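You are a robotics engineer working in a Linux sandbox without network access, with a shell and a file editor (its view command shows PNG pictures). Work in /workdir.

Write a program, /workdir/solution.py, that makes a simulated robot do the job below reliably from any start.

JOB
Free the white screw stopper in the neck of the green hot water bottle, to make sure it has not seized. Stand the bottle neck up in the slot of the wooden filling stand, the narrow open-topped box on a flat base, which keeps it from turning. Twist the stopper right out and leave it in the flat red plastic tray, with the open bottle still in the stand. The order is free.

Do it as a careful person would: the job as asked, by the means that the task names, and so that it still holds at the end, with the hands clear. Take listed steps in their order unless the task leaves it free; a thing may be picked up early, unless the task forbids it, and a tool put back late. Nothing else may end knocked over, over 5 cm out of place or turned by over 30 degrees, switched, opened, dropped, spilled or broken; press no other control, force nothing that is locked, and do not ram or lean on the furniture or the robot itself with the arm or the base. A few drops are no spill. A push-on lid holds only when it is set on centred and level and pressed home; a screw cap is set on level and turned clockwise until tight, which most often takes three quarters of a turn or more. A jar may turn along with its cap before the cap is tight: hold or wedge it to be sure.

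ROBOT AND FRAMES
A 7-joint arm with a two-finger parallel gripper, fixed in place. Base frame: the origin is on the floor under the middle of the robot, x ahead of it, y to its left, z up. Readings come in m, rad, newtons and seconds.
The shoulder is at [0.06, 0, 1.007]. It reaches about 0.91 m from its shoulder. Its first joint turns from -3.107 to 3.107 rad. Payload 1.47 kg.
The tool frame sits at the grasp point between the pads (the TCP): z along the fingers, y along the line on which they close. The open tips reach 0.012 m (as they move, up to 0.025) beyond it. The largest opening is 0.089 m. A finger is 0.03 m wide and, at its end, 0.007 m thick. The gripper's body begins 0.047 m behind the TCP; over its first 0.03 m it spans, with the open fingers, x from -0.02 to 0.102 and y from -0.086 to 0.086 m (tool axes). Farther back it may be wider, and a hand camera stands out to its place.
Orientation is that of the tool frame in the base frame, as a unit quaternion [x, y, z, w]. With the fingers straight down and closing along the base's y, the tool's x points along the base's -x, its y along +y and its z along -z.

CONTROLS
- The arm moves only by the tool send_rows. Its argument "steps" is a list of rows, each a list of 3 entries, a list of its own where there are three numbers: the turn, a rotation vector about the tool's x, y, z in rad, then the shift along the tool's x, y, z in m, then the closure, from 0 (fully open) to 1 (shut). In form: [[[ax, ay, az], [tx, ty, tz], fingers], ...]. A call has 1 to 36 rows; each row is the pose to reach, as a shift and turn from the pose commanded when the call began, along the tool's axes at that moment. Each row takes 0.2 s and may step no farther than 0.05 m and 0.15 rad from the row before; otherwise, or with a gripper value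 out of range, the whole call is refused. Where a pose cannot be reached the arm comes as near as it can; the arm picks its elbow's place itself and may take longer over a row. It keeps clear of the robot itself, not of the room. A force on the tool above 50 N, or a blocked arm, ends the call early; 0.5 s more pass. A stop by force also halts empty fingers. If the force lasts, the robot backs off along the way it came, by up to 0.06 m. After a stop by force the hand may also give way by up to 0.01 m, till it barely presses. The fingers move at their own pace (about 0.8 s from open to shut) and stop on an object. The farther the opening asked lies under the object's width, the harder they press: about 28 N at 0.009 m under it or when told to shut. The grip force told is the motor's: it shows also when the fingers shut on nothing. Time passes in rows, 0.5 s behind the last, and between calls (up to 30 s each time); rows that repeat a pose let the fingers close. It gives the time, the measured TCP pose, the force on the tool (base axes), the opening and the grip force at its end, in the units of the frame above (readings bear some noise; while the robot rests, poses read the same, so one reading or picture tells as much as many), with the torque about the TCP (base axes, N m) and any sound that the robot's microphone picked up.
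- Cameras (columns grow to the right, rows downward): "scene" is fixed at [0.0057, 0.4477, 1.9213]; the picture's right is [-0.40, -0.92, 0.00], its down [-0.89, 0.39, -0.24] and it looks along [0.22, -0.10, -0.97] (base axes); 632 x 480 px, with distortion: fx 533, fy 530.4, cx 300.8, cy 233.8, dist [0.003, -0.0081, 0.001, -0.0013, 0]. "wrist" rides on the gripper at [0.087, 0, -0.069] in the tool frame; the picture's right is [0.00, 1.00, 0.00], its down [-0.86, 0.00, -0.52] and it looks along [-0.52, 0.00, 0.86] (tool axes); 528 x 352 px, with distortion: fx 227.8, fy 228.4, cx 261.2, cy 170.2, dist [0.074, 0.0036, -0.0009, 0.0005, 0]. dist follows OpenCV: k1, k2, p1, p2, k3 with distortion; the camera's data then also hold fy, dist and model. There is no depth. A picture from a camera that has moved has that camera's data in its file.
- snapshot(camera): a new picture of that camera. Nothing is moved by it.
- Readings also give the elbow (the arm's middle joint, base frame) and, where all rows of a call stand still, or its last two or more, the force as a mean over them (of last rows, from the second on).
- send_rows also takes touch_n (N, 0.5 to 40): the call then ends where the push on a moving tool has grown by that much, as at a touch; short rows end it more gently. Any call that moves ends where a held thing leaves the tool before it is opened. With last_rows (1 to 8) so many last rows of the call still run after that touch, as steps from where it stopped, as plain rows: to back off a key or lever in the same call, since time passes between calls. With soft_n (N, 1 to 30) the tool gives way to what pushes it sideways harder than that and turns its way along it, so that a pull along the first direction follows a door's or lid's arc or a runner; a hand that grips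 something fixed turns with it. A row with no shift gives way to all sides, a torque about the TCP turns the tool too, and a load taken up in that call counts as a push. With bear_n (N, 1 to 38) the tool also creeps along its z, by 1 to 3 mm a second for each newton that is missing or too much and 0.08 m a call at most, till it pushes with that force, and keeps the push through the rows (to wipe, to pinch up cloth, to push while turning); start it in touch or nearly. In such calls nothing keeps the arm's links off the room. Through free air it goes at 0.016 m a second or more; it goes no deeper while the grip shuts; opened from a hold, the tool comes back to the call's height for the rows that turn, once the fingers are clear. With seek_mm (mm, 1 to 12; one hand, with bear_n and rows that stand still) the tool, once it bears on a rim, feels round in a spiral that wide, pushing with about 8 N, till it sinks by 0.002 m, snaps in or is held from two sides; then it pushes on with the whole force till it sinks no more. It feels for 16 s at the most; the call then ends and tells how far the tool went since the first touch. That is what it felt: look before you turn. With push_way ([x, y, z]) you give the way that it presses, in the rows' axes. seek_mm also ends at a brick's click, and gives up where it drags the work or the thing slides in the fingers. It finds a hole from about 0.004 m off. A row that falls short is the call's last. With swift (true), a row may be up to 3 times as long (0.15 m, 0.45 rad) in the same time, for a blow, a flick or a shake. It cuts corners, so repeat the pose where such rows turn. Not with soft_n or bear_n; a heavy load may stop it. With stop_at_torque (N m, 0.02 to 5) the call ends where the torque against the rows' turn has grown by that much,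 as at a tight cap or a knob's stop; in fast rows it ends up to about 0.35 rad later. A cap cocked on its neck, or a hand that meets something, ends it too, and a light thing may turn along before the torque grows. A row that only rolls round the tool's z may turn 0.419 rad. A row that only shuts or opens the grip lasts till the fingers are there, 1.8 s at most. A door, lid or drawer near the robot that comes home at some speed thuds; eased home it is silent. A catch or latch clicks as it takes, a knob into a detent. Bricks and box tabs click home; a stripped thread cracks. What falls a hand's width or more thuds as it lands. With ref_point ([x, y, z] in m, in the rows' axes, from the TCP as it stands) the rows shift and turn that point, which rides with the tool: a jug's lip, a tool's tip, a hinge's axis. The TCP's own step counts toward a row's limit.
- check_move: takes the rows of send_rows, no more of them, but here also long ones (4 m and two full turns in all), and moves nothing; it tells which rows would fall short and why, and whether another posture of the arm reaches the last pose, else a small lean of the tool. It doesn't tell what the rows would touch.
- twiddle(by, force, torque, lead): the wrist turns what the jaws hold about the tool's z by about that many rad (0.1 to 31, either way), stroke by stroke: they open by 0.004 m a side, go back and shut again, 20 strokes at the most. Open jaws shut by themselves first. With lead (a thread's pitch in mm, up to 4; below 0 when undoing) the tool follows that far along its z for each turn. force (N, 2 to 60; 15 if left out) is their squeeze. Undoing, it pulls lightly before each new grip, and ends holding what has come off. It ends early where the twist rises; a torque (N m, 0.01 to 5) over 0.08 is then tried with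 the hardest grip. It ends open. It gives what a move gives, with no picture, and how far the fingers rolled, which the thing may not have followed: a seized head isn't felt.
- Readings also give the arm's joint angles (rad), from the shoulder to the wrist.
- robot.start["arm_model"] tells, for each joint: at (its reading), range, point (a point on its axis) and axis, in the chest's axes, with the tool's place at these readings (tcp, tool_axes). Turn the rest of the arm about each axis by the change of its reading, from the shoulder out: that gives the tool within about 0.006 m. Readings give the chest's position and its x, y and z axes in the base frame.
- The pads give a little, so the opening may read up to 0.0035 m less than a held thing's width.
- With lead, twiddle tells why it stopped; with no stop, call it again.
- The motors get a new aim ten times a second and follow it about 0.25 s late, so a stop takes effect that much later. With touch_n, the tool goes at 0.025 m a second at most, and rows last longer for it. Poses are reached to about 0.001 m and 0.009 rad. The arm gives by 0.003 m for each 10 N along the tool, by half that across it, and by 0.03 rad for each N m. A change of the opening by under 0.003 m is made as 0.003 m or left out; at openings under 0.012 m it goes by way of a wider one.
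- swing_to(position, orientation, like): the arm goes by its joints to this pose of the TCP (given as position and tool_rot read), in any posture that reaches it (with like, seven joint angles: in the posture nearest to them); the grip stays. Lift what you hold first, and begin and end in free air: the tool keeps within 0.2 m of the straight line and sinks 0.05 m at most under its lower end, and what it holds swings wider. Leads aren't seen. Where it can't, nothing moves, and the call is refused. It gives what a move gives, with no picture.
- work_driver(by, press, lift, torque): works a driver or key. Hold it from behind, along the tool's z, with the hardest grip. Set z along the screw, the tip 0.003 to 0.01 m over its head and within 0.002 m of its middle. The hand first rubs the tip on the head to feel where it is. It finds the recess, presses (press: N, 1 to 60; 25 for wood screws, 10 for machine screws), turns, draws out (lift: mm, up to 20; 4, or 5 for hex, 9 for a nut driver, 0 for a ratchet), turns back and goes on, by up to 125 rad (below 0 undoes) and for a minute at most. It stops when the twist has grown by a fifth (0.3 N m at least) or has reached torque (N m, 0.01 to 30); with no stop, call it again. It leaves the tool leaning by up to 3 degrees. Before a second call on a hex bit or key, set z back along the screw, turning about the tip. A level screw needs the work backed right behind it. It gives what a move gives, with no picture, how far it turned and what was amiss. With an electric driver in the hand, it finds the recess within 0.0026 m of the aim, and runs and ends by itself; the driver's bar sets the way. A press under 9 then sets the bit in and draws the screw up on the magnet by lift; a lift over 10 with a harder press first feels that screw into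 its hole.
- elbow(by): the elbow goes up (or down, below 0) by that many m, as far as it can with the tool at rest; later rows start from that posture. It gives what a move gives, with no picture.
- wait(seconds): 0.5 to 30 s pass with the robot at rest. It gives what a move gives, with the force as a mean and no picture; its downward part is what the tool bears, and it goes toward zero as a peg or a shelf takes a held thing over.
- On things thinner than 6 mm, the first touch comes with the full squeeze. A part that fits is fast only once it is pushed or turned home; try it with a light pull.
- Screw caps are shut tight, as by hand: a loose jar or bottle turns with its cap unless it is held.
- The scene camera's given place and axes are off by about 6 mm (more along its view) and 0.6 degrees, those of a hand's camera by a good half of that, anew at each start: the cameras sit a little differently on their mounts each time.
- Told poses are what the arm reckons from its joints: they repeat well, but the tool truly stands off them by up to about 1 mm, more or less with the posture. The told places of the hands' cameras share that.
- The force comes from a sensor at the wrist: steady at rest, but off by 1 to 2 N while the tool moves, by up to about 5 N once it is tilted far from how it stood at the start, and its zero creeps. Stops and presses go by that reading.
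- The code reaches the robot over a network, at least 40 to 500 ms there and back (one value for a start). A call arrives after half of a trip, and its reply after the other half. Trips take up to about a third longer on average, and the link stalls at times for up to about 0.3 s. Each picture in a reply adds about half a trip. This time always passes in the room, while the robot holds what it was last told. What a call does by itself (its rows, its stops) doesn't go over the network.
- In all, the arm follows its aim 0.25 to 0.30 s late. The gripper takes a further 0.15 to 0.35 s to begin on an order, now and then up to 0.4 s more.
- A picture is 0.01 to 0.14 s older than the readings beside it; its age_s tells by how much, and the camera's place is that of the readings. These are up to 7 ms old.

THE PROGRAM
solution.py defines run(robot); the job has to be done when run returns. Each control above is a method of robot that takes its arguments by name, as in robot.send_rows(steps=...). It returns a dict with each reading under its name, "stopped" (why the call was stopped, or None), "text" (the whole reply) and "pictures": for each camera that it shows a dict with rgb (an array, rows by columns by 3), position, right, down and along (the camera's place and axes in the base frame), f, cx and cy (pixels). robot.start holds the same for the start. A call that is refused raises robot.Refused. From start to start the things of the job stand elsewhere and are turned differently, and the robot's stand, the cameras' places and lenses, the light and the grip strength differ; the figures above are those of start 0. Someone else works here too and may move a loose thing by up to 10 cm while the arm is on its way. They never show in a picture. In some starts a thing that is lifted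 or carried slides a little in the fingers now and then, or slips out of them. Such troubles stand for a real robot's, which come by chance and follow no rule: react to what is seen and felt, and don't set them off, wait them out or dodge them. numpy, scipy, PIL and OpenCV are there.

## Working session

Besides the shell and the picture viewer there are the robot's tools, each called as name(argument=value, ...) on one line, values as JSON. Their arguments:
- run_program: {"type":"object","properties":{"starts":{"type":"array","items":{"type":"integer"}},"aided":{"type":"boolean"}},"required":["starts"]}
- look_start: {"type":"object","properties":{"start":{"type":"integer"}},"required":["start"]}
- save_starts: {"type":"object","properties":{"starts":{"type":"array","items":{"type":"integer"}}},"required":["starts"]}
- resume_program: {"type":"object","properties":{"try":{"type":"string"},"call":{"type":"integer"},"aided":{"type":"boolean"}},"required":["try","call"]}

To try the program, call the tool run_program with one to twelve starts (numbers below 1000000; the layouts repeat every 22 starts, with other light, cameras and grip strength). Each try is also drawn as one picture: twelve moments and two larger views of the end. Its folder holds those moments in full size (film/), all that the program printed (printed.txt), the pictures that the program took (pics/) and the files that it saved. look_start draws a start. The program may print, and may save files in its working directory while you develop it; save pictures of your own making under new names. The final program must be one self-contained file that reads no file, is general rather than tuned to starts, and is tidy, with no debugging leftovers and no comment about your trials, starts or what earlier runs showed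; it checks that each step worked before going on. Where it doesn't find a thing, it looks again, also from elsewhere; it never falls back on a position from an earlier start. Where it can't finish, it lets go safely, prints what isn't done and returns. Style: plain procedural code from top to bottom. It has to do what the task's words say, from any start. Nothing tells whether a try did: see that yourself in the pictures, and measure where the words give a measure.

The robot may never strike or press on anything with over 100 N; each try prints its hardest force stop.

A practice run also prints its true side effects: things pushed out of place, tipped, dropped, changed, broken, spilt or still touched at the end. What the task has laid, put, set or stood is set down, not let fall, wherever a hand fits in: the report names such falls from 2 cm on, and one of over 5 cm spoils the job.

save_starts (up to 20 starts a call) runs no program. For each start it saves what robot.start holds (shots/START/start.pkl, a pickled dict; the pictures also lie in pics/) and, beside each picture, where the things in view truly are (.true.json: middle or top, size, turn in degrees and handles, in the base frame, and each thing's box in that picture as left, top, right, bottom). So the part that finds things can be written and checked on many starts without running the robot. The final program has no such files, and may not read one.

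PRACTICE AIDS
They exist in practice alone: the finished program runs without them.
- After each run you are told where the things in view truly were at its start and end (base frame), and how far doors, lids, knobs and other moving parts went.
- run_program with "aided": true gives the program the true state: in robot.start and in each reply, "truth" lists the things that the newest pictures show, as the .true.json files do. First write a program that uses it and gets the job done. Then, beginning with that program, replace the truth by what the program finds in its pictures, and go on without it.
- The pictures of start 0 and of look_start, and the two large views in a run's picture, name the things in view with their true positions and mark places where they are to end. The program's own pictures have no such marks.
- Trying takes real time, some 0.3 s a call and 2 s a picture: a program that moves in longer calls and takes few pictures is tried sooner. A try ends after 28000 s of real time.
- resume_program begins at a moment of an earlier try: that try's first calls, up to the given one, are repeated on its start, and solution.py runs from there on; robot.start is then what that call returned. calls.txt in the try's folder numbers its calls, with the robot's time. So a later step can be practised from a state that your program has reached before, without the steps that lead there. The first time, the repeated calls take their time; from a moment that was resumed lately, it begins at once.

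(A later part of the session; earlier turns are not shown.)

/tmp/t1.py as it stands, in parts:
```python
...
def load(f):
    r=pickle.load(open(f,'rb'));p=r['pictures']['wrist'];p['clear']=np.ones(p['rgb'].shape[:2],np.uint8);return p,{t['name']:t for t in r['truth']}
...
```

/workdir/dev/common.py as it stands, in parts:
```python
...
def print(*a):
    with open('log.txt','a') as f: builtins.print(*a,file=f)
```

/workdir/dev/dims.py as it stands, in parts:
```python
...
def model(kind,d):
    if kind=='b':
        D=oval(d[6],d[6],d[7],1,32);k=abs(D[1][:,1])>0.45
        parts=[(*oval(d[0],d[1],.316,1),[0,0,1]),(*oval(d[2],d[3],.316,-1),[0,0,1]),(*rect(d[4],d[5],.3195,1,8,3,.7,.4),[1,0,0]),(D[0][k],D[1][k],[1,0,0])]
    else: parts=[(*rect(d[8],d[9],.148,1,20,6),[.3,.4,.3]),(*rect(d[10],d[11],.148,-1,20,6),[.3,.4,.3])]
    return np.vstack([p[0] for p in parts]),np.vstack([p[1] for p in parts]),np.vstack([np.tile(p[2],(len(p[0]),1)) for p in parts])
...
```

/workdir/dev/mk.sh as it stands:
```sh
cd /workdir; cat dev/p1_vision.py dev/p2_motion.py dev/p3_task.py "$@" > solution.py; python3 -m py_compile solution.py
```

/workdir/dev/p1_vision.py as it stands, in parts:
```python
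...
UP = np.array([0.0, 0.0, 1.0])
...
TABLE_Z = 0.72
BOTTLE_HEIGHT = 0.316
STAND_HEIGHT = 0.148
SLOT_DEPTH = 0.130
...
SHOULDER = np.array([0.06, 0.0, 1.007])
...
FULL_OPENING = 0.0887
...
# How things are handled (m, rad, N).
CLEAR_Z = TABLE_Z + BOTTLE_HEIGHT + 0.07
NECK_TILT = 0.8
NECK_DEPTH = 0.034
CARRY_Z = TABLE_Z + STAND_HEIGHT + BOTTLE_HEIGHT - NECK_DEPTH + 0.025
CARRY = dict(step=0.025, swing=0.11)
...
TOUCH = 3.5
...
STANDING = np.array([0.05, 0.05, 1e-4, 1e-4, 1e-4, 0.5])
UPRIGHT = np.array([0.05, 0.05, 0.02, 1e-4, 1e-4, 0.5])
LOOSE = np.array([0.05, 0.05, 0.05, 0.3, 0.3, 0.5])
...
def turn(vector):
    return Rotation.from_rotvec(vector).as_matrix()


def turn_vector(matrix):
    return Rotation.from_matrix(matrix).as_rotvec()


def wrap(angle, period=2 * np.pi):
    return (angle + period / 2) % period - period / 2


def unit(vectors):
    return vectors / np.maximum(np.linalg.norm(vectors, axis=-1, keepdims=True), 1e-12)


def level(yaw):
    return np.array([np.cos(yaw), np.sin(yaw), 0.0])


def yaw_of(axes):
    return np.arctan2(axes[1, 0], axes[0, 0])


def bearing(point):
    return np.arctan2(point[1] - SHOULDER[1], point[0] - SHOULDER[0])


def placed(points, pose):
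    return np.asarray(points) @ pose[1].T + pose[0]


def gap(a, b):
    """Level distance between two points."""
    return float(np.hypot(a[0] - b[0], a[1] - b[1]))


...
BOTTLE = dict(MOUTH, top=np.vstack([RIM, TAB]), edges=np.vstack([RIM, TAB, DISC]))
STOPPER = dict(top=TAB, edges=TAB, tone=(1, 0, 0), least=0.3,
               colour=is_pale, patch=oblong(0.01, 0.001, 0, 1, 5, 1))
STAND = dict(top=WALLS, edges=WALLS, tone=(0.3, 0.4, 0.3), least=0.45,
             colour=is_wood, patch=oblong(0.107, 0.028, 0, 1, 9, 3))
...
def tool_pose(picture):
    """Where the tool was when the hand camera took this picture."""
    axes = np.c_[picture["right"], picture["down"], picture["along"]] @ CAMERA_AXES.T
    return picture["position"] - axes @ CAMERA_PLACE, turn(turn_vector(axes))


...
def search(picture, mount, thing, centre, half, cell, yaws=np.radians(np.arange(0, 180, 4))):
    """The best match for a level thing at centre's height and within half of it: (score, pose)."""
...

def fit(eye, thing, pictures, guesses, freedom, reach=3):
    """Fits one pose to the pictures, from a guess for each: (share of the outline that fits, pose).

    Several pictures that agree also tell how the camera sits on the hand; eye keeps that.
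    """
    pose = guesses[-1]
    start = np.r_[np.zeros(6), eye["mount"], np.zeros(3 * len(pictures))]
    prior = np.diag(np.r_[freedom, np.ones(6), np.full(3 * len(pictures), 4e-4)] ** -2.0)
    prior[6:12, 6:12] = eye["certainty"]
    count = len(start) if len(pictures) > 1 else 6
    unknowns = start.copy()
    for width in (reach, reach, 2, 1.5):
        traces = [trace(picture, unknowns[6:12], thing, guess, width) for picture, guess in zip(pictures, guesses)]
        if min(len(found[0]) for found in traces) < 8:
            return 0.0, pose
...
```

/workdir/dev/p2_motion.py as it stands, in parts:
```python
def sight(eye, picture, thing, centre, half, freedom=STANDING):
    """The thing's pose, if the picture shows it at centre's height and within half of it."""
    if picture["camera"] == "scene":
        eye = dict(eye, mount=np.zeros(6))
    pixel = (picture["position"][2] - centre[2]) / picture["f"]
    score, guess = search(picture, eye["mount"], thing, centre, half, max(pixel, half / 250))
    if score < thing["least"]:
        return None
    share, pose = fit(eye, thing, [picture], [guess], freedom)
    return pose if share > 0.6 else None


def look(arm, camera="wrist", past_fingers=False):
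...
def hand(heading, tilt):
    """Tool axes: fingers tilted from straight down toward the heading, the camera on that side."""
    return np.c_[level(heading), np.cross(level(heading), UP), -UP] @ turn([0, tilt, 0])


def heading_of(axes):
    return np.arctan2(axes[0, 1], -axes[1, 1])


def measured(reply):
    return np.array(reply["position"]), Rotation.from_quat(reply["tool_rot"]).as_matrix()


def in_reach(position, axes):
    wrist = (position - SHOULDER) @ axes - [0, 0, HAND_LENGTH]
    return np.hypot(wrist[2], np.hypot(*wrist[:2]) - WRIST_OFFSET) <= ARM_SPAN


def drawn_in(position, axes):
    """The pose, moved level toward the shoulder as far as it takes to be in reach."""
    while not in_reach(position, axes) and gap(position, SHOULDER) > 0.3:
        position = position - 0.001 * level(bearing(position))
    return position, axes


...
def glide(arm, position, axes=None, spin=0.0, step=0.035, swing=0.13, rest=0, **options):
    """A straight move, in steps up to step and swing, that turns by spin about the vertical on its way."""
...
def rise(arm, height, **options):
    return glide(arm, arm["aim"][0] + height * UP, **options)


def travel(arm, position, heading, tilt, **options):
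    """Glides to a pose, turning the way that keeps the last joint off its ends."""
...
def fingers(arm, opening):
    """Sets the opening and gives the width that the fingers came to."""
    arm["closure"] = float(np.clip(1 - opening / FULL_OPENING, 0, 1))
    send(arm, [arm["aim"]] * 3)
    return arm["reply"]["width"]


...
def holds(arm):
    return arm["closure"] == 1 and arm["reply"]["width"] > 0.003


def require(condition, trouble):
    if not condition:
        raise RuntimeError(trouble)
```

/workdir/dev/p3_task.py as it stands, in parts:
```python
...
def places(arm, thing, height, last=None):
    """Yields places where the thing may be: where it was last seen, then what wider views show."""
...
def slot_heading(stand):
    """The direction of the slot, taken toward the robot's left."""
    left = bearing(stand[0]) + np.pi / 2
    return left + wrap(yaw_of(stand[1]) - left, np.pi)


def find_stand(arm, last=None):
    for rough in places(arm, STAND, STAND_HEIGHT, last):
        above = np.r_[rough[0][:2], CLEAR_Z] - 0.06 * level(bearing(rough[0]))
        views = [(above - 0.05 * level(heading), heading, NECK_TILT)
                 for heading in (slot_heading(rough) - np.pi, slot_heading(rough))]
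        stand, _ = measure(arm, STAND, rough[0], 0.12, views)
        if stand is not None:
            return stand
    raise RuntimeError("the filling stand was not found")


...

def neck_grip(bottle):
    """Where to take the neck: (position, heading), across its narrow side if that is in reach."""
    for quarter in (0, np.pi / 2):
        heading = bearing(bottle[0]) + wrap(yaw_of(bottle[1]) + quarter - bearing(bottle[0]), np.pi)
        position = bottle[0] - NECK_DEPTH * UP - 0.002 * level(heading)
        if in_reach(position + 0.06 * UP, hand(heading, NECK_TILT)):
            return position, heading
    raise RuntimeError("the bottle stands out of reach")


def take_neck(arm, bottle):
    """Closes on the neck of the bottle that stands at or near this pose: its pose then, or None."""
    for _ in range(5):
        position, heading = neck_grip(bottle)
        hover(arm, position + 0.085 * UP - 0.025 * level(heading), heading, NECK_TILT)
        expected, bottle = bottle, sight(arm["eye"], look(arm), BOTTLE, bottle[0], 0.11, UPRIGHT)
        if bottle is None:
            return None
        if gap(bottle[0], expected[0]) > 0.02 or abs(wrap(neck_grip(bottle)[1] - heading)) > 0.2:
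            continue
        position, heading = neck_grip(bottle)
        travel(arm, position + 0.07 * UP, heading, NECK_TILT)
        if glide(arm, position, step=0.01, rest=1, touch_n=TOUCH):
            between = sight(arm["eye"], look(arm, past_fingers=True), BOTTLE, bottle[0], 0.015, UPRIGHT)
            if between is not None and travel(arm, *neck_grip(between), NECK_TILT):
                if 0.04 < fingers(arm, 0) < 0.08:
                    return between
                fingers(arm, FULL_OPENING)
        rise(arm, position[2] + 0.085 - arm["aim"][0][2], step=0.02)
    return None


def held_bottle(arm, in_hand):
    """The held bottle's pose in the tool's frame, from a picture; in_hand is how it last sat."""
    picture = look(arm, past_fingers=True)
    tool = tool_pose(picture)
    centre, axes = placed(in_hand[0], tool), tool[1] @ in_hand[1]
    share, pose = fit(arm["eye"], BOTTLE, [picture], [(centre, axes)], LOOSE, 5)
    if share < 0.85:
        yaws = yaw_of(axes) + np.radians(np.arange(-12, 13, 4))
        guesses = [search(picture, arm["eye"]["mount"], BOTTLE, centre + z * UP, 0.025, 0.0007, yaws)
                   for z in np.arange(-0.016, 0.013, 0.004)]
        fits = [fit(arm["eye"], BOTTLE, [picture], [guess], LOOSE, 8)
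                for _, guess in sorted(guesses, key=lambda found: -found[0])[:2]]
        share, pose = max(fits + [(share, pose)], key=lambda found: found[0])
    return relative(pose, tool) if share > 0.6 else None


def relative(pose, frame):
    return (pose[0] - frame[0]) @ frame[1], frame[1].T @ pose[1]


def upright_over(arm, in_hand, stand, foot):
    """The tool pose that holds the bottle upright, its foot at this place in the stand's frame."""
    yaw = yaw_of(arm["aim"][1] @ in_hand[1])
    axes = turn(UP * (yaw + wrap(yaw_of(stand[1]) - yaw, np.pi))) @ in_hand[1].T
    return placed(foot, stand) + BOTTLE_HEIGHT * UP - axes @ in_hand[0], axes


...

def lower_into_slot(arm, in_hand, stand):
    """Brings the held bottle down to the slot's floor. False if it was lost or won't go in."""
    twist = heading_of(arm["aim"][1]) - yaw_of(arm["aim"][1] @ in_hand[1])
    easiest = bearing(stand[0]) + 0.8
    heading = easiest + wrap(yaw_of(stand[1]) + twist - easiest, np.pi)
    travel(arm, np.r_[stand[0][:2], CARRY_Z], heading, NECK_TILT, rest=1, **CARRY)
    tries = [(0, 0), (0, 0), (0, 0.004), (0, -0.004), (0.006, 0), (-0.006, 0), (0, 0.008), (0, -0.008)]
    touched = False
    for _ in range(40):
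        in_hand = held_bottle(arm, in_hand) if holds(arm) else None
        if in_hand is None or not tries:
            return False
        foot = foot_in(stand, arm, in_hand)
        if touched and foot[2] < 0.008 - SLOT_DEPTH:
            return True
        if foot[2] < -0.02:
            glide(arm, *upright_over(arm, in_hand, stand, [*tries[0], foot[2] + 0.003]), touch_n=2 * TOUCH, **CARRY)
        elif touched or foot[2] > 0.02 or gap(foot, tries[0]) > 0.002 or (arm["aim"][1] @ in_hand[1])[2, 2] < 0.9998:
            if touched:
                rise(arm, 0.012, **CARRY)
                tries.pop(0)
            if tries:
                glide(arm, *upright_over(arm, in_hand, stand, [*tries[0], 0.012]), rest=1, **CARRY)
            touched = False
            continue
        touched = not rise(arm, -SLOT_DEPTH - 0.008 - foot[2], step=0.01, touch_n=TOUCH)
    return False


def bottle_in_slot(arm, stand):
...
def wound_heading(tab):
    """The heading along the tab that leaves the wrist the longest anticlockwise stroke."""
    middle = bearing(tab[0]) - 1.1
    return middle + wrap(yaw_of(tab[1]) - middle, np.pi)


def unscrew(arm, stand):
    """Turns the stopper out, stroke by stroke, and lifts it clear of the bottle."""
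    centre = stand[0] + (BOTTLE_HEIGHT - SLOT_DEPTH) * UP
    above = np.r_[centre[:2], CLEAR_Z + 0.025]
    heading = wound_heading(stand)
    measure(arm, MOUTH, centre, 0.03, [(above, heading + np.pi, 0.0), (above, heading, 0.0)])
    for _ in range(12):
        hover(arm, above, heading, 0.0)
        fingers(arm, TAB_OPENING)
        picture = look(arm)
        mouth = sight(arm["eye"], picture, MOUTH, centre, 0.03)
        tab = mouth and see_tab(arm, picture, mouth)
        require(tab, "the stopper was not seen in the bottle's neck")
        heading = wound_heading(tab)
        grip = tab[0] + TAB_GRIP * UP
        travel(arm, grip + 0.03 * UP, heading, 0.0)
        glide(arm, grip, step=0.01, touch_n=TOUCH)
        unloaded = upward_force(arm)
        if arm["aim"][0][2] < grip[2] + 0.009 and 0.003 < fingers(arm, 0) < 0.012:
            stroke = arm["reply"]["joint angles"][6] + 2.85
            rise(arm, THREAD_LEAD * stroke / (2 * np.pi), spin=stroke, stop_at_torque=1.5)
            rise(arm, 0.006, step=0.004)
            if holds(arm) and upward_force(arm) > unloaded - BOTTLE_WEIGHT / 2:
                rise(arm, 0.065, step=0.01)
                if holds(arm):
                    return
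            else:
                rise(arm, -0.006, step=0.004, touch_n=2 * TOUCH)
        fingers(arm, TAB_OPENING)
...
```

```bash
cd /workdir; sed -E 's/ (T|St)\[[^ ]*//g' runs/007_start4/log.txt | grep -v "search STOPPER" | cut -c1-175; tail -n 24 runs/007_start16/log.txt | head -5 | cut -c1-330
```

```text
1 snap scene places<find_tray B[84,606,878]y113t0 S[84,606,1011]y113t0
    search TRAY 0.91 [493.  279.2 740. ] yaw 136
    fit TRAY 1 0.99 [492.4 279.2 740. ] yaw 134.7 lean [-0.0, -0.0] 
2 snap scene places<find_stand B[84,606,878]y113t0 S[84,606,1011]y113t0
    search STAND 0.88 [288.9 436.9 868. ] yaw 136
    fit STAND 1 0.99 [289.  435.9 868. ] yaw 134.9 lean [0.0, -0.0] 
3 travel<hover t 12.6 [ 229.6  403.8 1111.3] F [0.1 0.  0.2] w 0.0889 j3,7 1.056 2.159   B[84,606,878]y113t0 S[84,606,1011]y113t0
4 travel<hover t 14.0 [ 225.8  418.2 1105.9] F [ 0.  -0.2  0.2] w 0.0889 j3,7 0.969 2.395   B[84,606,878]y113t0 S[84,606,1011]y113t0
5 snap wrist measure<find_stand B[84,606,878]y113t0 S[84,606,1011]y113t0
    search STAND 0.81 [302.7 442.  868. ] yaw 136
    fit STAND 1 0.94 [302.9 443.1 867.3] yaw 135.1 lean [0.0, 0.0] 
6 travel<hover t 20.7 [ 296.7  346.8 1105.4] F [0.2 0.3 0.1] w 0.0889 j3,7 -1.136 -1.168   B[84,606,878]y113t0 S[84,606,1011]y113t0
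7 snap wrist measure<find_stand B[84,606,878]y113t0 S[84,606,1011]y113t0
    search STAND 0.78 [295.1 432.8 868. ] yaw 136
    fit STAND 1 0.89 [294.8 434.5 865.1] yaw 135.1 lean [0.0, 0.0] 
    fit STAND 2 0.92 [298.9 438.7 865.1] yaw 135.1 lean [0.0, 0.0] [ 3.7 -0.2  1.1 -0.7  6.1 -1.2]
8 snap scene places<stand_bottle B[84,606,878]y113t0 S[84,606,1011]y113t0
    search BOTTLE 0.60 [  79.1  605.2 1036. ] yaw 120
    fit BOTTLE 1 0.94 [  77.7  604.7 1036. ] yaw 113.3 lean [0.0, -0.0] 
9 travel<hover t 25.7 [  89.2  580.1 1087.3] F [0.1 0.1 0.3] w 0.0889 j3,7 -1.236 -0.646   B[84,606,878]y113t0 S[84,606,1011]y113t0
10 snap wrist take_neck<stand_bottle B[84,606,878]y113t0 S[84,606,1011]y113t0
    search BOTTLE 0.87 [  85.5  605.4 1036. ] yaw 112
    fit BOTTLE 1 0.99 [  85.2  605.4 1035.6] yaw 113.8 lean [-0.0, 0.0] 
11 travel<take_neck t 27.5 [  85.9  604.1 1071.1] F [-0.1  0.2  0.2] w 0.0889 j3,7 -1.511 -0.717   B[84,606,878]y113t0 S[84,606,1011]y113t0
12 take_neck<stand_bottle t 28.8 [  85.5  602.3 1062.3] F [-0.1  0.2  0.4] w 0.0889 j3,7 -1.532 -0.864  ['out of reach, approached as far as the arm can: row 3 (row 3: joint 1
13 rise<take_neck t 30.2 [  86.   602.1 1086.5] F [-0.3  0.2  0. ] w 0.0889 j3,7 -1.426 -0.829   B[84,606,878]y113t0 S[84,606,1011]y113t0
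14 travel<hover t 31.6 [  96.4  580.7 1086.3] F [-0.3  0.1  0.1] w 0.0889 j3,7 -1.211 -0.798   B[84,606,878]y113t0 S[84,606,1011]y113t0
15 snap wrist take_neck<stand_bottle B[84,606,878]y113t0 S[84,606,1011]y113t0
    search BOTTLE 0.89 [  85.9  605.4 1035.6] yaw 112
    fit BOTTLE 1 1.00 [  85.9  605.3 1035.2] yaw 113.5 lean [0.0, 0.0] 
16 travel<take_neck t 33.5 [  87.3  603.9 1072. ] F [0.  0.4 0.4] w 0.0889 j3,7 -1.522 -0.901   B[84,606,878]y113t0 S[84,606,1011]y113t0
17 take_neck<stand_bottle t 34.7 [  87.   602.1 1060.3] F [0.  0.1 0.2] w 0.0889 j3,7 -1.539 -0.906  ['out of reach, approached as far as the arm can: row 3 (row 3: joint 1 at
18 rise<take_neck t 36.1 [  87.2  602.  1086.5] F [ 0.  -0.1  0.2] w 0.0889 j3,7 -1.412 -0.866   B[84,606,878]y113t0 S[84,606,1011]y113t0
19 travel<hover t 37.5 [  96.7  580.1 1087.3] F [-0.1  0.   0.1] w 0.0889 j3,7 -1.18 -0.805   B[84,606,878]y113t0 S[84,606,1011]y113t0
20 snap wrist take_neck<stand_bottle B[84,606,878]y113t0 S[84,606,1011]y113t0
    search BOTTLE 0.89 [  85.9  605.3 1035.2] yaw 112
    fit BOTTLE 1 1.00 [  85.8  605.4 1035.3] yaw 113.6 lean [-0.0, 0.0] 
21 travel<take_neck t 39.4 [  86.4  603.6 1071.6] F [0.1 0.  0.3] w 0.0889 j3,7 -1.513 -0.916   B[84,606,878]y113t0 S[84,606,1011]y113t0
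22 take_neck<stand_bottle t 40.6 [  86.5  602.3 1062. ] F [-0.2  0.1  0. ] w 0.0889 j3,7 -1.529 -0.89  ['out of reach, approached as far as the arm can: row 3 (row 3: joint 1 
23 rise<take_neck t 42.0 [  86.4  602.5 1086.7] F [-0.1  0.1  0.2] w 0.0889 j3,7 -1.419 -0.852   B[84,606,878]y113t0 S[84,606,1011]y113t0
24 travel<hover t 43.4 [  96.5  580.  1086. ] F [-0.1  0.3 -0.1] w 0.0889 j3,7 -1.196 -0.81   B[84,606,878]y113t0 S[84,606,1011]y113t0
25 snap wrist take_neck<stand_bottle B[84,606,878]y113t0 S[84,606,1011]y113t0
    search BOTTLE 0.89 [  85.8  605.4 1035.3] yaw 112
    fit BOTTLE 1 1.00 [  85.6  605.6 1035.3] yaw 113.6 lean [-0.0, 0.0] 
26 travel<take_neck t 45.2 [  86.5  604.3 1071.2] F [ 0.1 -0.1  0.3] w 0.0889 j3,7 -1.536 -0.93   B[84,606,878]y113t0 S[84,606,1011]y113t0
27 take_neck<stand_bottle t 46.5 [  86.1  602.7 1061.7] F [-0.1  0.   0.1] w 0.0889 j3,7 -1.553 -0.939  ['out of reach, approached as far as the arm can: row 3 (row 3: joint 1
28 rise<take_neck t 47.9 [  86.5  602.2 1086.1] F [0.2 0.  0. ] w 0.0889 j3,7 -1.41 -0.904   B[84,606,878]y113t0 S[84,606,1011]y113t0
29 travel<hover t 49.3 [  95.7  580.5 1086.9] F [ 0.1  0.2 -0.1] w 0.0889 j3,7 -1.169 -0.824   B[84,606,878]y113t0 S[84,606,1011]y113t0
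30 snap wrist take_neck<stand_bottle B[84,606,878]y113t0 S[84,606,1011]y113t0
    search BOTTLE 0.89 [  85.6  605.6 1035.3] yaw 112
    fit BOTTLE 1 1.00 [  85.8  605.4 1035.4] yaw 113.5 lean [-0.0, 0.0] 
31 travel<take_neck t 51.1 [  87.1  602.7 1072.2] F [-0.1  0.4  0.4] w 0.0889 j3,7 -1.424 -1.096   B[84,606,878]y113t0 S[84,606,1011]y113t0
32 take_neck<stand_bottle t 54.9 [  86.1  603.7 1001.3] F [-0.1  0.3  0.3] w 0.0889 j3,7 -1.155 -1.456   B[84,606,878]y113t0 S[84,606,1011]y113t0
33 snap wrist take_neck<stand_bottle B[84,606,878]y113t0 S[84,606,1011]y113t0
    search BOTTLE 0.63 [  85.4  605.7 1035.4] yaw 112
    fit BOTTLE 1 0.96 [  85.6  605.8 1035.4] yaw 113.7 lean [-0.0, 0.0] 
34 travel<take_neck t 56.6 [  86.2  603.7 1001.5] F [-0.2  0.2  0.2] w 0.0889 j3,7 -1.155 -1.456   B[84,606,878]y113t0 S[84,606,1011]y113t0
35 fingers<take_neck t 58.5 [  86.1  604.2 1001.2] F [-0.1  0.1  0.3] w 0.0539 j3,7 -1.152 -1.459   B[85,606,878]y113t0 S[85,607,1011]y113t0
36 rise<stand_bottle t 60.9 [  86.   604.4 1174.6] F [ 0.1  0.1 -3.2] w 0.0539 j3,7 -1.11 -0.785   B[84,607,1051]y113t0 S[85,607,1184]y113t0
37 travel<recheck_stand t 64.3 [ 107.1  629.9 1175. ] F [ 0.   0.1 -3.1] w 0.0539 j3,7 -0.679 1.066   B[108,632,1051]y45t0 S[109,632,1185]y45t0
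38 snap wrist recheck_stand<stand_bottle B[108,632,1051]y45t0 S[109,632,1185]y45t0
    search STAND 0.64 [300.7 435.  865.1] yaw 136
    fit STAND 1 0.95 [300.8 435.6 865.1] yaw 135.4 lean [0.0, -0.0] 
39 travel<lower_into_slot t 68.9 [ 298.7  439.  1175.2] F [-0.2  0.1 -3.3] w 0.0539 j3,7 -1.164 -0.883   B[296,441,1052]y135t0 S[297,441,1185]y135t0
40 snap wrist held_bottle<lower_into_slot B[296,441,1052]y135t0 S[297,441,1185]y135t0
    fit BOTTLE 1 0.99 [ 298.8  440.9 1209.6] yaw 135.0 lean [0.04, 0.23] 
41 lower_into_slot<stand_bottle t 70.4 [ 300.5  436.2 1159.2] F [-0.2  0.5 -2.7] w 0.0539 j3,7 -1.175 -0.895   B[298,438,1036]y135t0 S[298,438,1169]y135t0
42 snap wrist held_bottle<lower_into_slot B[298,438,1036]y135t0 S[298,438,1169]y135t0
    fit BOTTLE 1 1.00 [ 300.5  438.1 1193.7] yaw 135.0 lean [0.01, 0.24] 
43 rise<lower_into_slot t 77.3 [ 300.5  436.4 1019.1] F [-0.1  0.1 -2.4] w 0.0539 j3,7 -1.358 -0.981 stopped in row 18: the force on the tool changed b  B[298,438,896]y135t0 S
44 snap wrist held_bottle<lower_into_slot B[298,438,896]y135t0 S[299,438,1029]y135t0
    fit BOTTLE 1 1.00 [ 300.4  438.4 1053.1] yaw 135.0 lean [-0.07, 0.29] 
45 fingers<stand_bottle t 79.3 [ 300.7  436.4 1019.1] F [-0.2  0.3 -0.4] w 0.0889 j3,7 -1.358 -0.981   B[298,438,896]y135t0 S[298,438,1029]y135t0
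46 rise<stand_bottle t 81.9 [ 301.   435.9 1108.9] F [-0.1  0.2 -0.1] w 0.0889 j3,7 -1.227 -0.927   B[298,438,896]y135t0 S[298,438,1029]y135t0
47 snap wrist bottle_in_slot<stand_bottle B[298,438,896]y135t0 S[298,438,1029]y135t0
    search MOUTH 0.83 [ 300.4  437.3 1051.1] yaw 136
    fit MOUTH 1 0.96 [ 300.5  437.4 1053.3] yaw 134.9 lean [-0.0, 0.0] 
48 travel<hover t 84.8 [ 299.1  439.2 1131.7] F [-0.1  0.1 -0.1] w 0.0889 j3,7 -1.559 -0.932   B[298,438,896]y135t0 S[298,438,1029]y135t0
49 snap wrist measure<unscrew B[298,438,896]y135t0 S[298,438,1029]y135t0
    search MOUTH 0.63 [ 301.5  436.8 1051.1] yaw 140
    fit MOUTH 1 0.76 [ 300.4  437.6 1053.2] yaw 135.0 lean [0.0, -0.0] 
50 travel<hover t 91.3 [ 298.5  438.5 1130.4] F [-0.1  0.1  0.1] w 0.0889 j3,7 -1.593 2.182   B[298,438,896]y135t0 S[298,438,1029]y135t0
51 snap wrist measure<unscrew B[298,438,896]y135t0 S[298,438,1029]y135t0
    search MOUTH 0.63 [ 299.6  438.1 1051.1] yaw 132
    fit MOUTH 1 0.76 [ 300.   436.9 1052.9] yaw 134.8 lean [-0.0, 0.0] 
    fit MOUTH 2 0.77 [ 300.2  437.2 1052.9] yaw 135.1 lean [-0.0, 0.0] [ 3.1 -0.4  1.3 -1.5  7.6 -1.6]
52 travel<hover t 93.1 [ 298.8  438.3 1131.8] F [0.  0.  0.2] w 0.0889 j3,7 -1.593 2.187   B[298,438,896]y135t0 S[298,438,1029]y135t0
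53 fingers<unscrew t 95.2 [ 298.7  438.5 1131.6] F [-0.2  0.2  0.2] w 0.0167 j3,7 -1.593 2.187   B[298,438,896]y135t0 S[298,438,1029]y135t0
54 snap wrist unscrew B[298,438,896]y135t0 S[298,438,1029]y135t0
    search MOUTH 0.55 [ 300.2  438.1 1051.1] yaw 136
    fit MOUTH 1 0.83 [ 299.8  437.8 1051.2] yaw 133.8 lean [0.0, -0.0] 
    fit STOPPER 1 1.00 [ 299.8  437.6 1052.4] yaw 134.9 lean [0.0, -0.0] 
55 travel<unscrew t 97.2 [ 299.5  438.1 1089.9] F [-0.1  0.5  0. ] w 0.0165 j3,7 -1.552 2.211   B[298,438,896]y135t0 S[298,438,1029]y135t0
56 unscrew t 99.3 [ 300.3  437.5 1060.8] F [-0.4  0.2  0.3] w 0.0165 j3,7 -1.548 2.222   B[299,438,896]y135t0 S[299,438,1029]y135t0
57 upward_force<unscrew t 100.5 [ 300.3  437.4 1060.8] F [-0.3  0.1  0.3] w 0.0165 j3,7 -1.548 2.222   B[299,438,896]y135t0 S[299,438,1029]y135t0
58 fingers<unscrew t 102.3 [ 300.3  437.4 1060.7] F [-0.2  0.1  0.1] w 0.0059 j3,7 -1.55 2.222   B[299,438,896]y135t0 S[299,438,1029]y135t0
59 rise<unscrew t 110.1 [ 299.8  437.3 1063.5] F [-1.2  0.1  0.1] w 0.0059 j3,7 -1.285 -1.962   B[300,438,896]y137t0 S[301,438,1032]y29t0
60 rise<unscrew t 111.9 [ 300.2  437.5 1063.7] F [-0.6  0.   0.2] w 0.0059 j3,7 -1.29 -2.594   B[300,439,896]y137t0 S[300,439,1032]y65t0
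61 rise<unscrew t 113.3 [ 300.1  437.5 1068.4] F [ 0.   0.  -3.3] w 0.0059 j3,7 -1.3 -2.608   B[300,439,901]y137t0 S[300,439,1037]y65t0
62 upward_force<unscrew t 114.5 [ 300.1  437.6 1068.4] F [-0.   0.  -3.3] w 0.0059 j3,7 -1.3 -2.608   B[300,439,901]y137t0 S[300,439,1037]y66t0
63 rise<unscrew t 115.9 [ 300.1  437.8 1063.9] F [-0.2 -0.3  1.4] w 0.0059 j3,7 -1.304 -2.604   B[300,439,896]y137t0 S[300,439,1032]y65t0
64 fingers<unscrew t 117.5 [ 300.1  437.8 1063.8] F [-0.2  0.   0.6] w 0.0167 j3,7 -1.304 -2.604   B[300,438,896]y137t0 S[300,438,1032]y65t0
65 rise<unscrew t 120.2 [ 299.6  437.1 1130.5] F [-0.2  0.1  0.4] w 0.0167 j3,7 -1.56 -2.861   B[300,438,896]y137t0 S[300,438,1032]y65t0
66 travel<hover t 128.0 [ 298.4  438.3 1130. ] F [-0.2  0.   0.3] w 0.0167 j3,7 -1.6 1.553   B[300,438,896]y137t0 S[300,438,1032]y65t0
67 travel<hover t 130.0 [ 299.2  438.6 1131.3] F [-0.2  0.4  0. ] w 0.0167 j3,7 -1.567 2.211   B[300,438,896]y137t0 S[300,438,1032]y65t0
68 fingers<unscrew t 131.2 [ 299.3  438.5 1131.3] F [-0.1  0.4  0. ] w 0.0167 j3,7 -1.567 2.21   B[300,438,896]y137t0 S[300,438,1032]y65t0
69 snap wrist unscrew B[300,438,896]y137t0 S[300,438,1032]y65t0
    search MOUTH 0.55 [ 301.5  438.1 1051.1] yaw 136
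    fit MOUTH 1 0.80 [ 301.4  438.4 1051.2] yaw 136.2 lean [0.0, -0.0] 
    fit STOPPER 1 0.92 [ 301.3  438.3 1055.3] yaw 66.1 lean [-0.0, -0.0] 
70 travel<unscrew t 136.6 [ 301.4  438.4 1094. ] F [-0.2  0.   0.1] w 0.0167 j3,7 -1.346 0.457   B[300,438,896]y137t0 S[300,438,1032]y65t0
71 unscrew t 138.7 [ 301.5  438.2 1062.8] F [-0.4  0.3  0.2] w 0.0167 j3,7 -1.356 0.476   B[300,438,896]y137t0 S[300,438,1032]y65t0
72 upward_force<unscrew t 139.8 [ 301.4  438.2 1063.1] F [-0.3  0.3  0.3] w 0.0167 j3,7 -1.356 0.476   B[300,438,896]y137t0 S[300,438,1032]y65t0
73 fingers<unscrew t 141.4 [ 301.2  438.3 1063.1] F [-0.9  0.7  0.2] w 0.0059 j3,7 -1.356 0.476   B[300,438,896]y137t0 S[301,438,1032]y66t0
74 rise<unscrew t 147.6 [ 301.1  438.5 1065.7] F [-0.2  0.6  0. ] w 0.0059 j3,7 -1.293 -2.793   B[301,439,896]y136t0 S[301,439,1035]y-103t0
75 rise<unscrew t 149.0 [ 301.6  438.4 1071. ] F [-0.4  0.3  0.2] w 0.0059 j3,7 -1.304 -2.806   B[302,440,896]y136t0 S[301,439,1040]y-103t0
76 upward_force<unscrew t 150.2 [ 301.5  438.5 1070.9] F [-0.3  0.2  0.2] w 0.0059 j3,7 -1.304 -2.806   B[302,440,896]y136t0 S[301,439,1040]y-103t0
77 rise<unscrew t 152.6 [ 300.7  437.5 1133.2] F [-0.2  0.1 -0.2] w 0.0059 j3,7 -1.56 -3.056  ['out of reach, approached as far as the arm can: row 9 (row 9: joint 1, 7 at its
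78 travel<set_in_tray t 160.4 [ 467.8  298.3 1107.1] F [-0.2  0.3  0.2] w 0.0059 j3,7 -1.969 0.829   B[302,440,896]y136t0 S[467,299,1077]y-2t1
79 travel<set_in_tray t 162.4 [ 491.8  278.6 1104. ] F [-0.4  0.3  0.1] w 0.0059 j3,7 -1.977 1.442   B[302,440,896]y136t0 S[491,279,1074]y-39t0
80 snap wrist set_in_tray B[302,440,896]y136t0 S[491,279,1074]y-39t0
    search TRAY 0.82 [503.8 281.1 740. ] yaw 136
    fit TRAY 1 1.00 [503.7 282.7 740. ] yaw 134.9 lean [-0.0, 0.0] 
81 set_in_tray t 165.2 [503.2 282.9 918.4] F [-0.3  0.   0. ] w 0.0059 j3,7 -2.079 1.548   B[302,440,896]y136t0 S[503,283,888]y-39t0
82 snap wrist set_in_tray B[302,440,896]y136t0 S[503,283,888]y-39t0
    search TRAY 0.29 [491.7 294.6 740. ] yaw 136
83 set_in_tray t 167.9 [503.9 282.8 809.1] F [-0.3  0.3  0.2] w 0.0059 j3,7 -2.199 1.703   B[302,440,896]y136t0 S[504,283,778]y-39t0
84 rise<set_in_tray t 170.5 [503.7 283.8 783.5] F [-0.4  0.3  0.9] w 0.0059 j3,7 -2.199 1.761 stopped in row 10: the force on the tool changed b  B[302,440,896]y136t0 S[504,28
85 fingers<set_in_tray t 172.3 [504.6 283.2 783.7] F [-0.4  0.3  0.4] w 0.0348 j3,7 -2.201 1.759   B[302,440,896]y136t0 S[505,283,753]y-39t0
86 rise<set_in_tray t 174.9 [504.4 283.4 933.8] F [ 0.  -0.1  0.4] w 0.0348 j3,7 -1.939 1.602   B[302,440,896]y136t0 S[505,283,753]y-39t0
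87 snap wrist set_in_tray B[302,440,896]y136t0 S[505,283,753]y-39t0
28 travel<hover t 66.2 [ 332.   476.1 1123.2] F [ 0.1 -0.2  0.5] w 0.0884 j3,7 -1.627 -1.025  ['out of reach, approached as far as the arm can: row 6 (row 6: joint 1 at its end (1 is at the shoulder); short by 0.002 m and 0.087 rad)'] B[331,477,896]y-45t0 S[331,477,1029]y-45t0 T[538,318,730]y-45t0 St[332,474,794]y-45t0
29 travel<hover t 67.3 [ 333.7  475.  1124.4] F [ 0.3 -0.2  0.3] w 0.0884 j3,7 -1.632 -1.028  ['out of reach, approached as far as the arm can: row 2 (row 2: joint 1 at its end (1 is at the shoulder); short by 0.002 m and 0.087 rad)'] B[331,477,896]y-45t0 S[331,477,1029]y-45t0 T[538,318,730]y-45t0 St[332,474,794]y-45t0
Traceback (most recent call last):
  File "solution.py", line 720, in run
    try: _run(_R(robot))
```

```bash
cd /workdir; for s in 4 3 16; do grep -E "^(look|pre|at|mid|over|in|tab|out|tray) " runs/005_start$s/log.txt | sed -E 's/^([a-z]+) .* q (\[[^]]*\]).*/\1 \2/' | tr '\n' ';'; echo; echo; done; python3 - <<'E'
import pickle
for s in (1,3,4,5,9,16,18): print(s,pickle.load(open(f'/workdir/shots/{s}/start.pkl','rb'))['joint angles'])
E
grep -o "^[0-9]* [a-z_<]* \|j3,7 [-0-9. ]*" runs/007_start16/log.txt | grep -B1 j3 | tr -d '\n' | cut -c1-900
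```

```text
look [ 0.4  -0.91  0.38  2.08  0.49  1.24 -0.25];pre [ 0.79 -0.1   0.61  2.08  0.86  0.59 -1.14];at [ 0.85  0.11  0.67  2.11  0.9   0.34 -1.25];mid [ 0.7   0.04  0.52  1.67  0.76  1.16 -1.35];over [ 0.44  0.01  0.28  1.65  0.79  1.55 -1.68];in [ 0.44  0.    0.28  1.7   0.79  1.52 -1.71];tab [ 0.18  0.15  0.99  1.53 -0.13  1.52  1.95];out [ 0.09  0.52  1.51  1.2  -0.54  1.86 -2.02];tray [-0.1   0.24  0.79  1.43 -0.17  1.54  1.47];tray [-0.09  0.46  0.71  1.98 -0.4   0.85  1.63];

look [ 0.69 -0.84  0.27  2.1   0.26  1.16 -0.07];pre [ 1.22  0.39 -0.18  1.37  0.82  1.67 -1.93];at [ 1.31  0.39 -0.2   1.58  0.85  1.48 -2.03];mid [ 1.29 -0.   -0.21  1.7   0.8   1.27 -1.46];over [ 1.02  0.24 -0.5   1.38  0.89  1.73 -1.76];in [ 1.02  0.25 -0.44  1.74  0.89  1.45 -2.01];tab [ 1.05  0.24 -0.11  1.34  0.03  1.57  1.74];out [ 0.74  0.31  0.31  1.11 -0.1   1.74 -2.85];tray [ 0.73  0.46 -0.36  1.07  0.16  1.64  1.2 ];tray [ 0.79  0.56 -0.34  1.71  0.23  0.91  1.14];

look [ 0.33 -0.93  0.4   2.07  0.54  1.27 -0.29];pre [ 0.69  0.17  0.81  1.84  0.65  0.65 -1.15];at [ 0.79  0.36  0.8   1.89  0.59  0.42 -1.17];mid [ 0.61  0.23  0.79  1.52  0.57  1.06 -1.19];over [ 0.22  0.22  0.6   1.45  0.67  1.51 -1.59];in [ 0.22  0.24  0.59  1.8   0.71  1.22 -1.83];tab [ 0.34  0.36  0.92  1.31 -0.28  1.6   2.  ];out [ 0.28  0.81  1.68  1.01 -0.92  2.01 -2.75];tray [ 0.27  1.19  2.25  1.08 -1.49  2.32 -3.06];tray [ 0.05  1.54  2.29  1.47 -1.61  2.28 -3.06];

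1 [1.058, -0.651, -0.3, 1.916, -0.187, 1.848, -2.377]
3 [1.309, -0.681, -0.56, 1.908, -0.353, 1.82, -2.377]
4 [0.977, -0.604, -0.209, 1.88, -0.124, 1.852, -2.374]
5 [0.867, -0.309, 0.035, 1.721, 0.01, 1.73, -2.239]
9 [1.569, 0.009, 0.01, 1.421, 0.003, 1.714, -1.566]
16 [0.654, -0.133, 0.007, 1.532, 0.0, 1.74, -2.48]
18 [1.934, -0.138, 0.023, 1.524, 0.003, 1.756, -1.183]
3 travel<hover j3,7 0.702 2.082   4 travel<hover j3,7 0.635 2.227   --6 travel<hover j3,7 -1.37 -1.353   --9 travel<hover j3,7 -1.086 -1.367   --11 travel<take_neck j3,7 -1.021 -1.388   12 take_neck<stand_bottle j3,7 -0.951 -1.552   --14 travel<take_neck j3,7 -0.951 -1.552   15 fingers<take_neck j3,7 -0.951 -1.552   16 rise<stand_bottle j3,7 -1.038 -1.173   17 travel<recheck_stand j3,7 -0.834 0.88   --19 travel<lower_into_slot j3,7 -1.58 -1.227   --21 lower_into_slot<stand_bottle j3,7 -1.569 -1.25   --23 rise<lower_into_slot j3,7 -1.648 -1.381 --25 fingers<stand_bottle j3,7 -1.648 -1.381   26 rise<stand_bottle j3,7 -1.559 -1.286   --28 travel<hover j3,7 -1.627 -1.025  29 travel<hover j3,7 -1.632 -1.028  
```

```bash
cd /workdir; python3 - <<'E'
import re
def sub(f,a,b):
    s=open(f).read();assert a in s,a;open(f,'w').write(s.replace(a,b))
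def fn(f,name,new):
    s=open(f).read();m=re.search(r'^def %s\(.*?(?=^\n\n|\Z)'%name,s,re.S|re.M);assert m,name
    open(f,'w').write(s[:m.start()]+new.lstrip('\n')+s[m.end():])
open('dev/ed.py','w').write('''import re
V,M,T='/workdir/dev/p1_vision.py','/workdir/dev/p2_motion.py','/workdir/dev/p3_task.py'
def sub(f,a,b):
    s=open(f).read();assert a in s,a;open(f,'w').write(s.replace(a,b))
def fn(f,name,new):
    s=open(f).read();m=re.search(r'^def %s\\(.*?(?=^\\n\\n|\\Z)'%name,s,re.S|re.M);assert m,name
    open(f,'w').write(s[:m.start()]+new.lstrip('\\n')+s[m.end():])
''')
V,M,T='dev/p1_vision.py','dev/p2_motion.py','dev/p3_task.py'
sub(V,'CLEAR_Z = TABLE_Z + BOTTLE_HEIGHT + 0.07','CLEAR_Z = TABLE_Z + BOTTLE_HEIGHT + 0.1')
fn(M,'hover','''
def chain(model, joints):
    """The tool's pose at these joint angles, and its Jacobian."""
    origin, frame = SHOULDER * UP, np.eye(3)
    points, axes = [], []
    for point, axis, angle in zip(np.array(model["point"]), unit(np.array(model["axis"])), joints - model["at"]):
        points.append(origin + frame @ point)
        axes.append(frame @ axis)
        frame = frame @ turn(axis * angle)
        origin = points[-1] - frame @ point
    tip = origin + frame @ model["tcp"]
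    return tip, frame @ np.transpose(model["tool_axes"]), np.c_[np.cross(axes, tip - points), axes].T


def posture(model, position, axes):
    """Joint angles for a tool pose, with the elbow straight up."""
    joints = np.array([bearing(position), 0, 0, 1.6, 0, 1.3, -wrap(heading_of(axes) - bearing(position))])
    for _ in range(60):
        tip, frame, slopes = chain(model, joints)
        error = np.r_[position - tip, turn_vector(axes @ frame.T), -0.02 * joints[2]]
        slopes = np.vstack([slopes, 0.02 * np.eye(7)[2]])
        step = np.linalg.solve(slopes.T @ slopes + 2e-4 * np.eye(7), slopes.T @ error)
        joints = np.clip(joints + step / max(1, np.abs(step).max() / 0.25), *np.transpose(model["range"]))
    return joints


def swing_over(arm, position, heading, tilt):
    """Goes through free air to a pose and ends with the elbow up, which straight moves let drift."""
    position, axes = drawn_in(position, hand(heading, tilt))
    joints = posture(arm["robot"].start["arm_model"], position, axes)
    try:
        arm["reply"] = arm["robot"].swing_to(position=position.tolist(), like=joints.tolist(),
                                             orientation=Rotation.from_matrix(axes).as_quat().tolist())
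    except arm["robot"].Refused:
        return travel(arm, position, heading, tilt, rest=1)
    arm["aim"] = measured(arm["reply"])
    return not arm["reply"]["stopped"]


def hover(arm, position, heading, tilt):
    """Takes the empty hand to a place to look from, by a way above the bottle."""
    if arm["aim"][0][2] < CLEAR_Z - 0.005:
        rise(arm, CLEAR_Z - arm["aim"][0][2])
    require(arm["aim"][0][2] > CLEAR_Z - 0.03, "the hand could not rise")
    require(swing_over(arm, position, heading, tilt), "the arm could not get to a place to look from")
''')
sub(V,'''def fit(eye, thing, pictures, guesses, freedom, reach=3):
    """Fits one pose to the pictures, from a guess for each: (share of the outline that fits, pose).
''','''def fit(eye, thing, pictures, pose, freedom, reach=3, guesses=None):
    """Fits the pose to the pictures, which may each have their own guess: (share that fits, pose).
''')
sub(V,"    pose = guesses[-1]\n","    guesses = guesses or [pose]\n")
sub(M,"[picture], [guess], freedom","[picture], guess, freedom")
sub(T,"[picture], [(centre, axes)], LOOSE","[picture], (centre, axes), LOOSE")
sub(T,"[picture], [guess],","[picture], guess,")
fn(T,'measure','''
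def measure(arm, thing, centre, half, views):
    """Calibrates the hand camera on several views of a standing thing: its pose in the last one."""
    pictures, poses = [], []
    for view in views:
        hover(arm, *view)
        pictures.append(look(arm))
        poses.append(sight(arm["eye"], pictures[-1], thing, centre, half, UPRIGHT))
        if poses[-1] is None:
            return None
    pose = (np.r_[poses[-1][0][:2], centre[2]], poses[-1][1])
    share, pose = fit(arm["eye"], thing, pictures, pose, STANDING, guesses=poses)
    return fit(arm["eye"], thing, pictures[-1:], pose, STANDING)[1] if share > 0.6 else None
''')
fn(T,'find_stand','''
def find_stand(arm, last=None):
    for rough in places(arm, STAND, STAND_HEIGHT, last):
        above, along = np.r_[rough[0][:2], CLEAR_Z], slot_heading(rough)
        views = [(above - 0.04 * level(along), along - np.pi, 0.3), (above - 0.04 * level(along), along, NECK_TILT)]
        stand = measure(arm, STAND, rough[0], 0.12, views)
        if stand is not None:
            return stand
    raise RuntimeError("the filling stand was not found")
''')
fn(T,'take_neck','''
def take_neck(arm, bottle):
    """Closes on the neck of the bottle that stands at or near this pose: its pose then, or None."""
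    for _ in range(5):
        position, heading = neck_grip(bottle)
        hover(arm, np.r_[position[:2], CLEAR_Z] - 0.03 * level(heading), heading, NECK_TILT)
        bottle = sight(arm["eye"], look(arm), BOTTLE, bottle[0], 0.13)
        if bottle is None:
            return None
        if abs(wrap(neck_grip(bottle)[1] - heading)) > 0.5:
            continue
        position, heading = neck_grip(bottle)
        if not travel(arm, position + 0.075 * UP, heading, NECK_TILT):
            continue
        below = sight(arm["eye"], look(arm), BOTTLE, bottle[0], 0.006, UPRIGHT)
        if below is None or not travel(arm, *neck_grip(below), NECK_TILT, step=0.01, rest=1, touch_n=TOUCH):
            continue
        between = sight(arm["eye"], look(arm, past_fingers=True), BOTTLE, below[0], 0.012, UPRIGHT)
        if between is not None and travel(arm, *neck_grip(between), NECK_TILT):
            if 0.04 < fingers(arm, 0) < 0.08:
                return between
            fingers(arm, FULL_OPENING)
    return None
''')
fn(T,'neck_grip','''
def neck_heading(bottle):
    """The heading from which to take the neck: across its narrow side if that is in reach."""
    for quarter in (0, np.pi / 2):
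        heading = bearing(bottle[0]) + wrap(yaw_of(bottle[1]) + quarter - bearing(bottle[0]), np.pi)
        if in_reach(bottle[0] + 0.04 * UP, hand(heading, NECK_TILT)):
            return heading
    raise RuntimeError("the bottle stands out of reach")


def neck_grip(bottle, heading, above=0.0):
    """(position, heading, tilt) for the grip on the neck, squared to the bottle near this heading."""
    heading += wrap(yaw_of(bottle[1]) - heading, np.pi / 2)
    return bottle[0] + (above - NECK_DEPTH) * UP - 0.002 * level(heading), heading, NECK_TILT
''')
sub(T,'''        position, heading = neck_grip(bottle)
        hover(arm, np.r_[position[:2], CLEAR_Z]''','''        heading = neck_heading(bottle)
        hover(arm, np.r_[bottle[0][:2], CLEAR_Z]''')
sub(T,'''        if abs(wrap(neck_grip(bottle)[1] - heading)) > 0.5:
            continue
        position, heading = neck_grip(bottle)
        if not travel(arm, position + 0.075 * UP, heading, NECK_TILT):
''','''        if not travel(arm, *neck_grip(bottle, heading, 0.075)):
''')
sub(T,"*neck_grip(below), NECK_TILT,","*neck_grip(below, heading),")
sub(T,"*neck_grip(between), NECK_TILT","*neck_grip(between, heading)")
fn(T,'held_bottle','''
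def held_bottle(arm, in_hand):
    """Looks at the held bottle, given how it last sat: its pose in the tool's frame and in the base's."""
    picture = look(arm, past_fingers=True)
    tool = tool_pose(picture)
    centre, axes = placed(in_hand[0], tool), tool[1] @ in_hand[1]
    share, pose = fit(arm["eye"], BOTTLE, [picture], (centre, axes), LOOSE, 5)
    if share < 0.9:
        yaws = yaw_of(axes) + np.radians(np.arange(-12, 13, 4))
        guesses = [search(picture, arm["eye"]["mount"], BOTTLE, centre + z * UP, 0.025, 0.0007, yaws)
                   for z in np.arange(-0.016, 0.013, 0.004)]
        fits = [fit(arm["eye"], BOTTLE, [picture], guess, LOOSE, 8)
                for _, guess in sorted(guesses, key=lambda found: -found[0])[:2]]
        share, pose = max(fits + [(share, pose)], key=lambda found: found[0])
    return (relative(pose, tool), pose) if share > 0.6 else (None, None)
''')
fn(T,'foot_in','')
sub(T,'\n\n\n\n\n','\n\n\n')
fn(T,'lower_into_slot','''
def lower_into_slot(arm, in_hand, stand):
    """Brings the held bottle down to the slot's floor. False if it was lost or won't go in."""
    twist = heading_of(arm["aim"][1]) - yaw_of(arm["aim"][1] @ in_hand[1])
    easiest = bearing(stand[0]) + 0.8
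    heading = easiest + wrap(yaw_of(stand[1]) + twist - easiest, np.pi)
    travel(arm, np.r_[stand[0][:2], CARRY_Z], heading, NECK_TILT, rest=1, **CARRY)
    for offset in ((0, 0), (0, 0), (0, 0.004), (0, -0.004), (0.006, 0), (-0.006, 0)):
        touched = False
        for look_count in range(10):
            in_hand, bottle = held_bottle(arm, in_hand) if holds(arm) else (None, None)
            if bottle is None:
                return False
            mouth, axes = relative(bottle, stand)
            foot = mouth - BOTTLE_HEIGHT * axes[:, 2]
            astray = gap(foot, offset) > 0.001 * (1 + look_count / 2) or gap(mouth, foot) > 0.006
            if touched and foot[2] < 0.008 - SLOT_DEPTH:
                return True
            if touched and foot[2] > -0.02:
                break
            if touched or astray:
                height = foot[2] + 0.003 if touched else 0.012
                glide(arm, *upright_over(arm, in_hand, stand, [*offset, height]), rest=1, touch_n=2 * TOUCH, **CARRY)
            if touched or not astray:
                rise(arm, -SLOT_DEPTH - 0.008 - foot[2], step=0.01, touch_n=TOUCH)
                touched = True
        rise(arm, CARRY_Z - arm["aim"][0][2], **CARRY)
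    return False
''')
sub(T,"CLEAR_Z + 0.025]","CLEAR_Z]")
sub(T,"middle = bearing(tab[0]) - 1.1","middle = bearing(tab[0]) - 1.2")
sub(T,"[6] + 2.85","[6] + 2.5")
sub(T,"spin=stroke, stop_at_torque=1.5","spin=stroke, swing=0.145, stop_at_torque=1.5")
E
sh dev/mk.sh dev/footer.py
cat > dev/v.sh <<'E'
sed -E 's/ (T|St)\[[^ ]*//g; s/lean \[-?0.0, -?0.0\]//; s/  +/ /g; s/\[ /[/g; s/the force on the tool changed b/touch/' $1/log.txt | grep -v "search STOPPER" | cut -c1-${2:-170}
E
```

```text
(no output)
```

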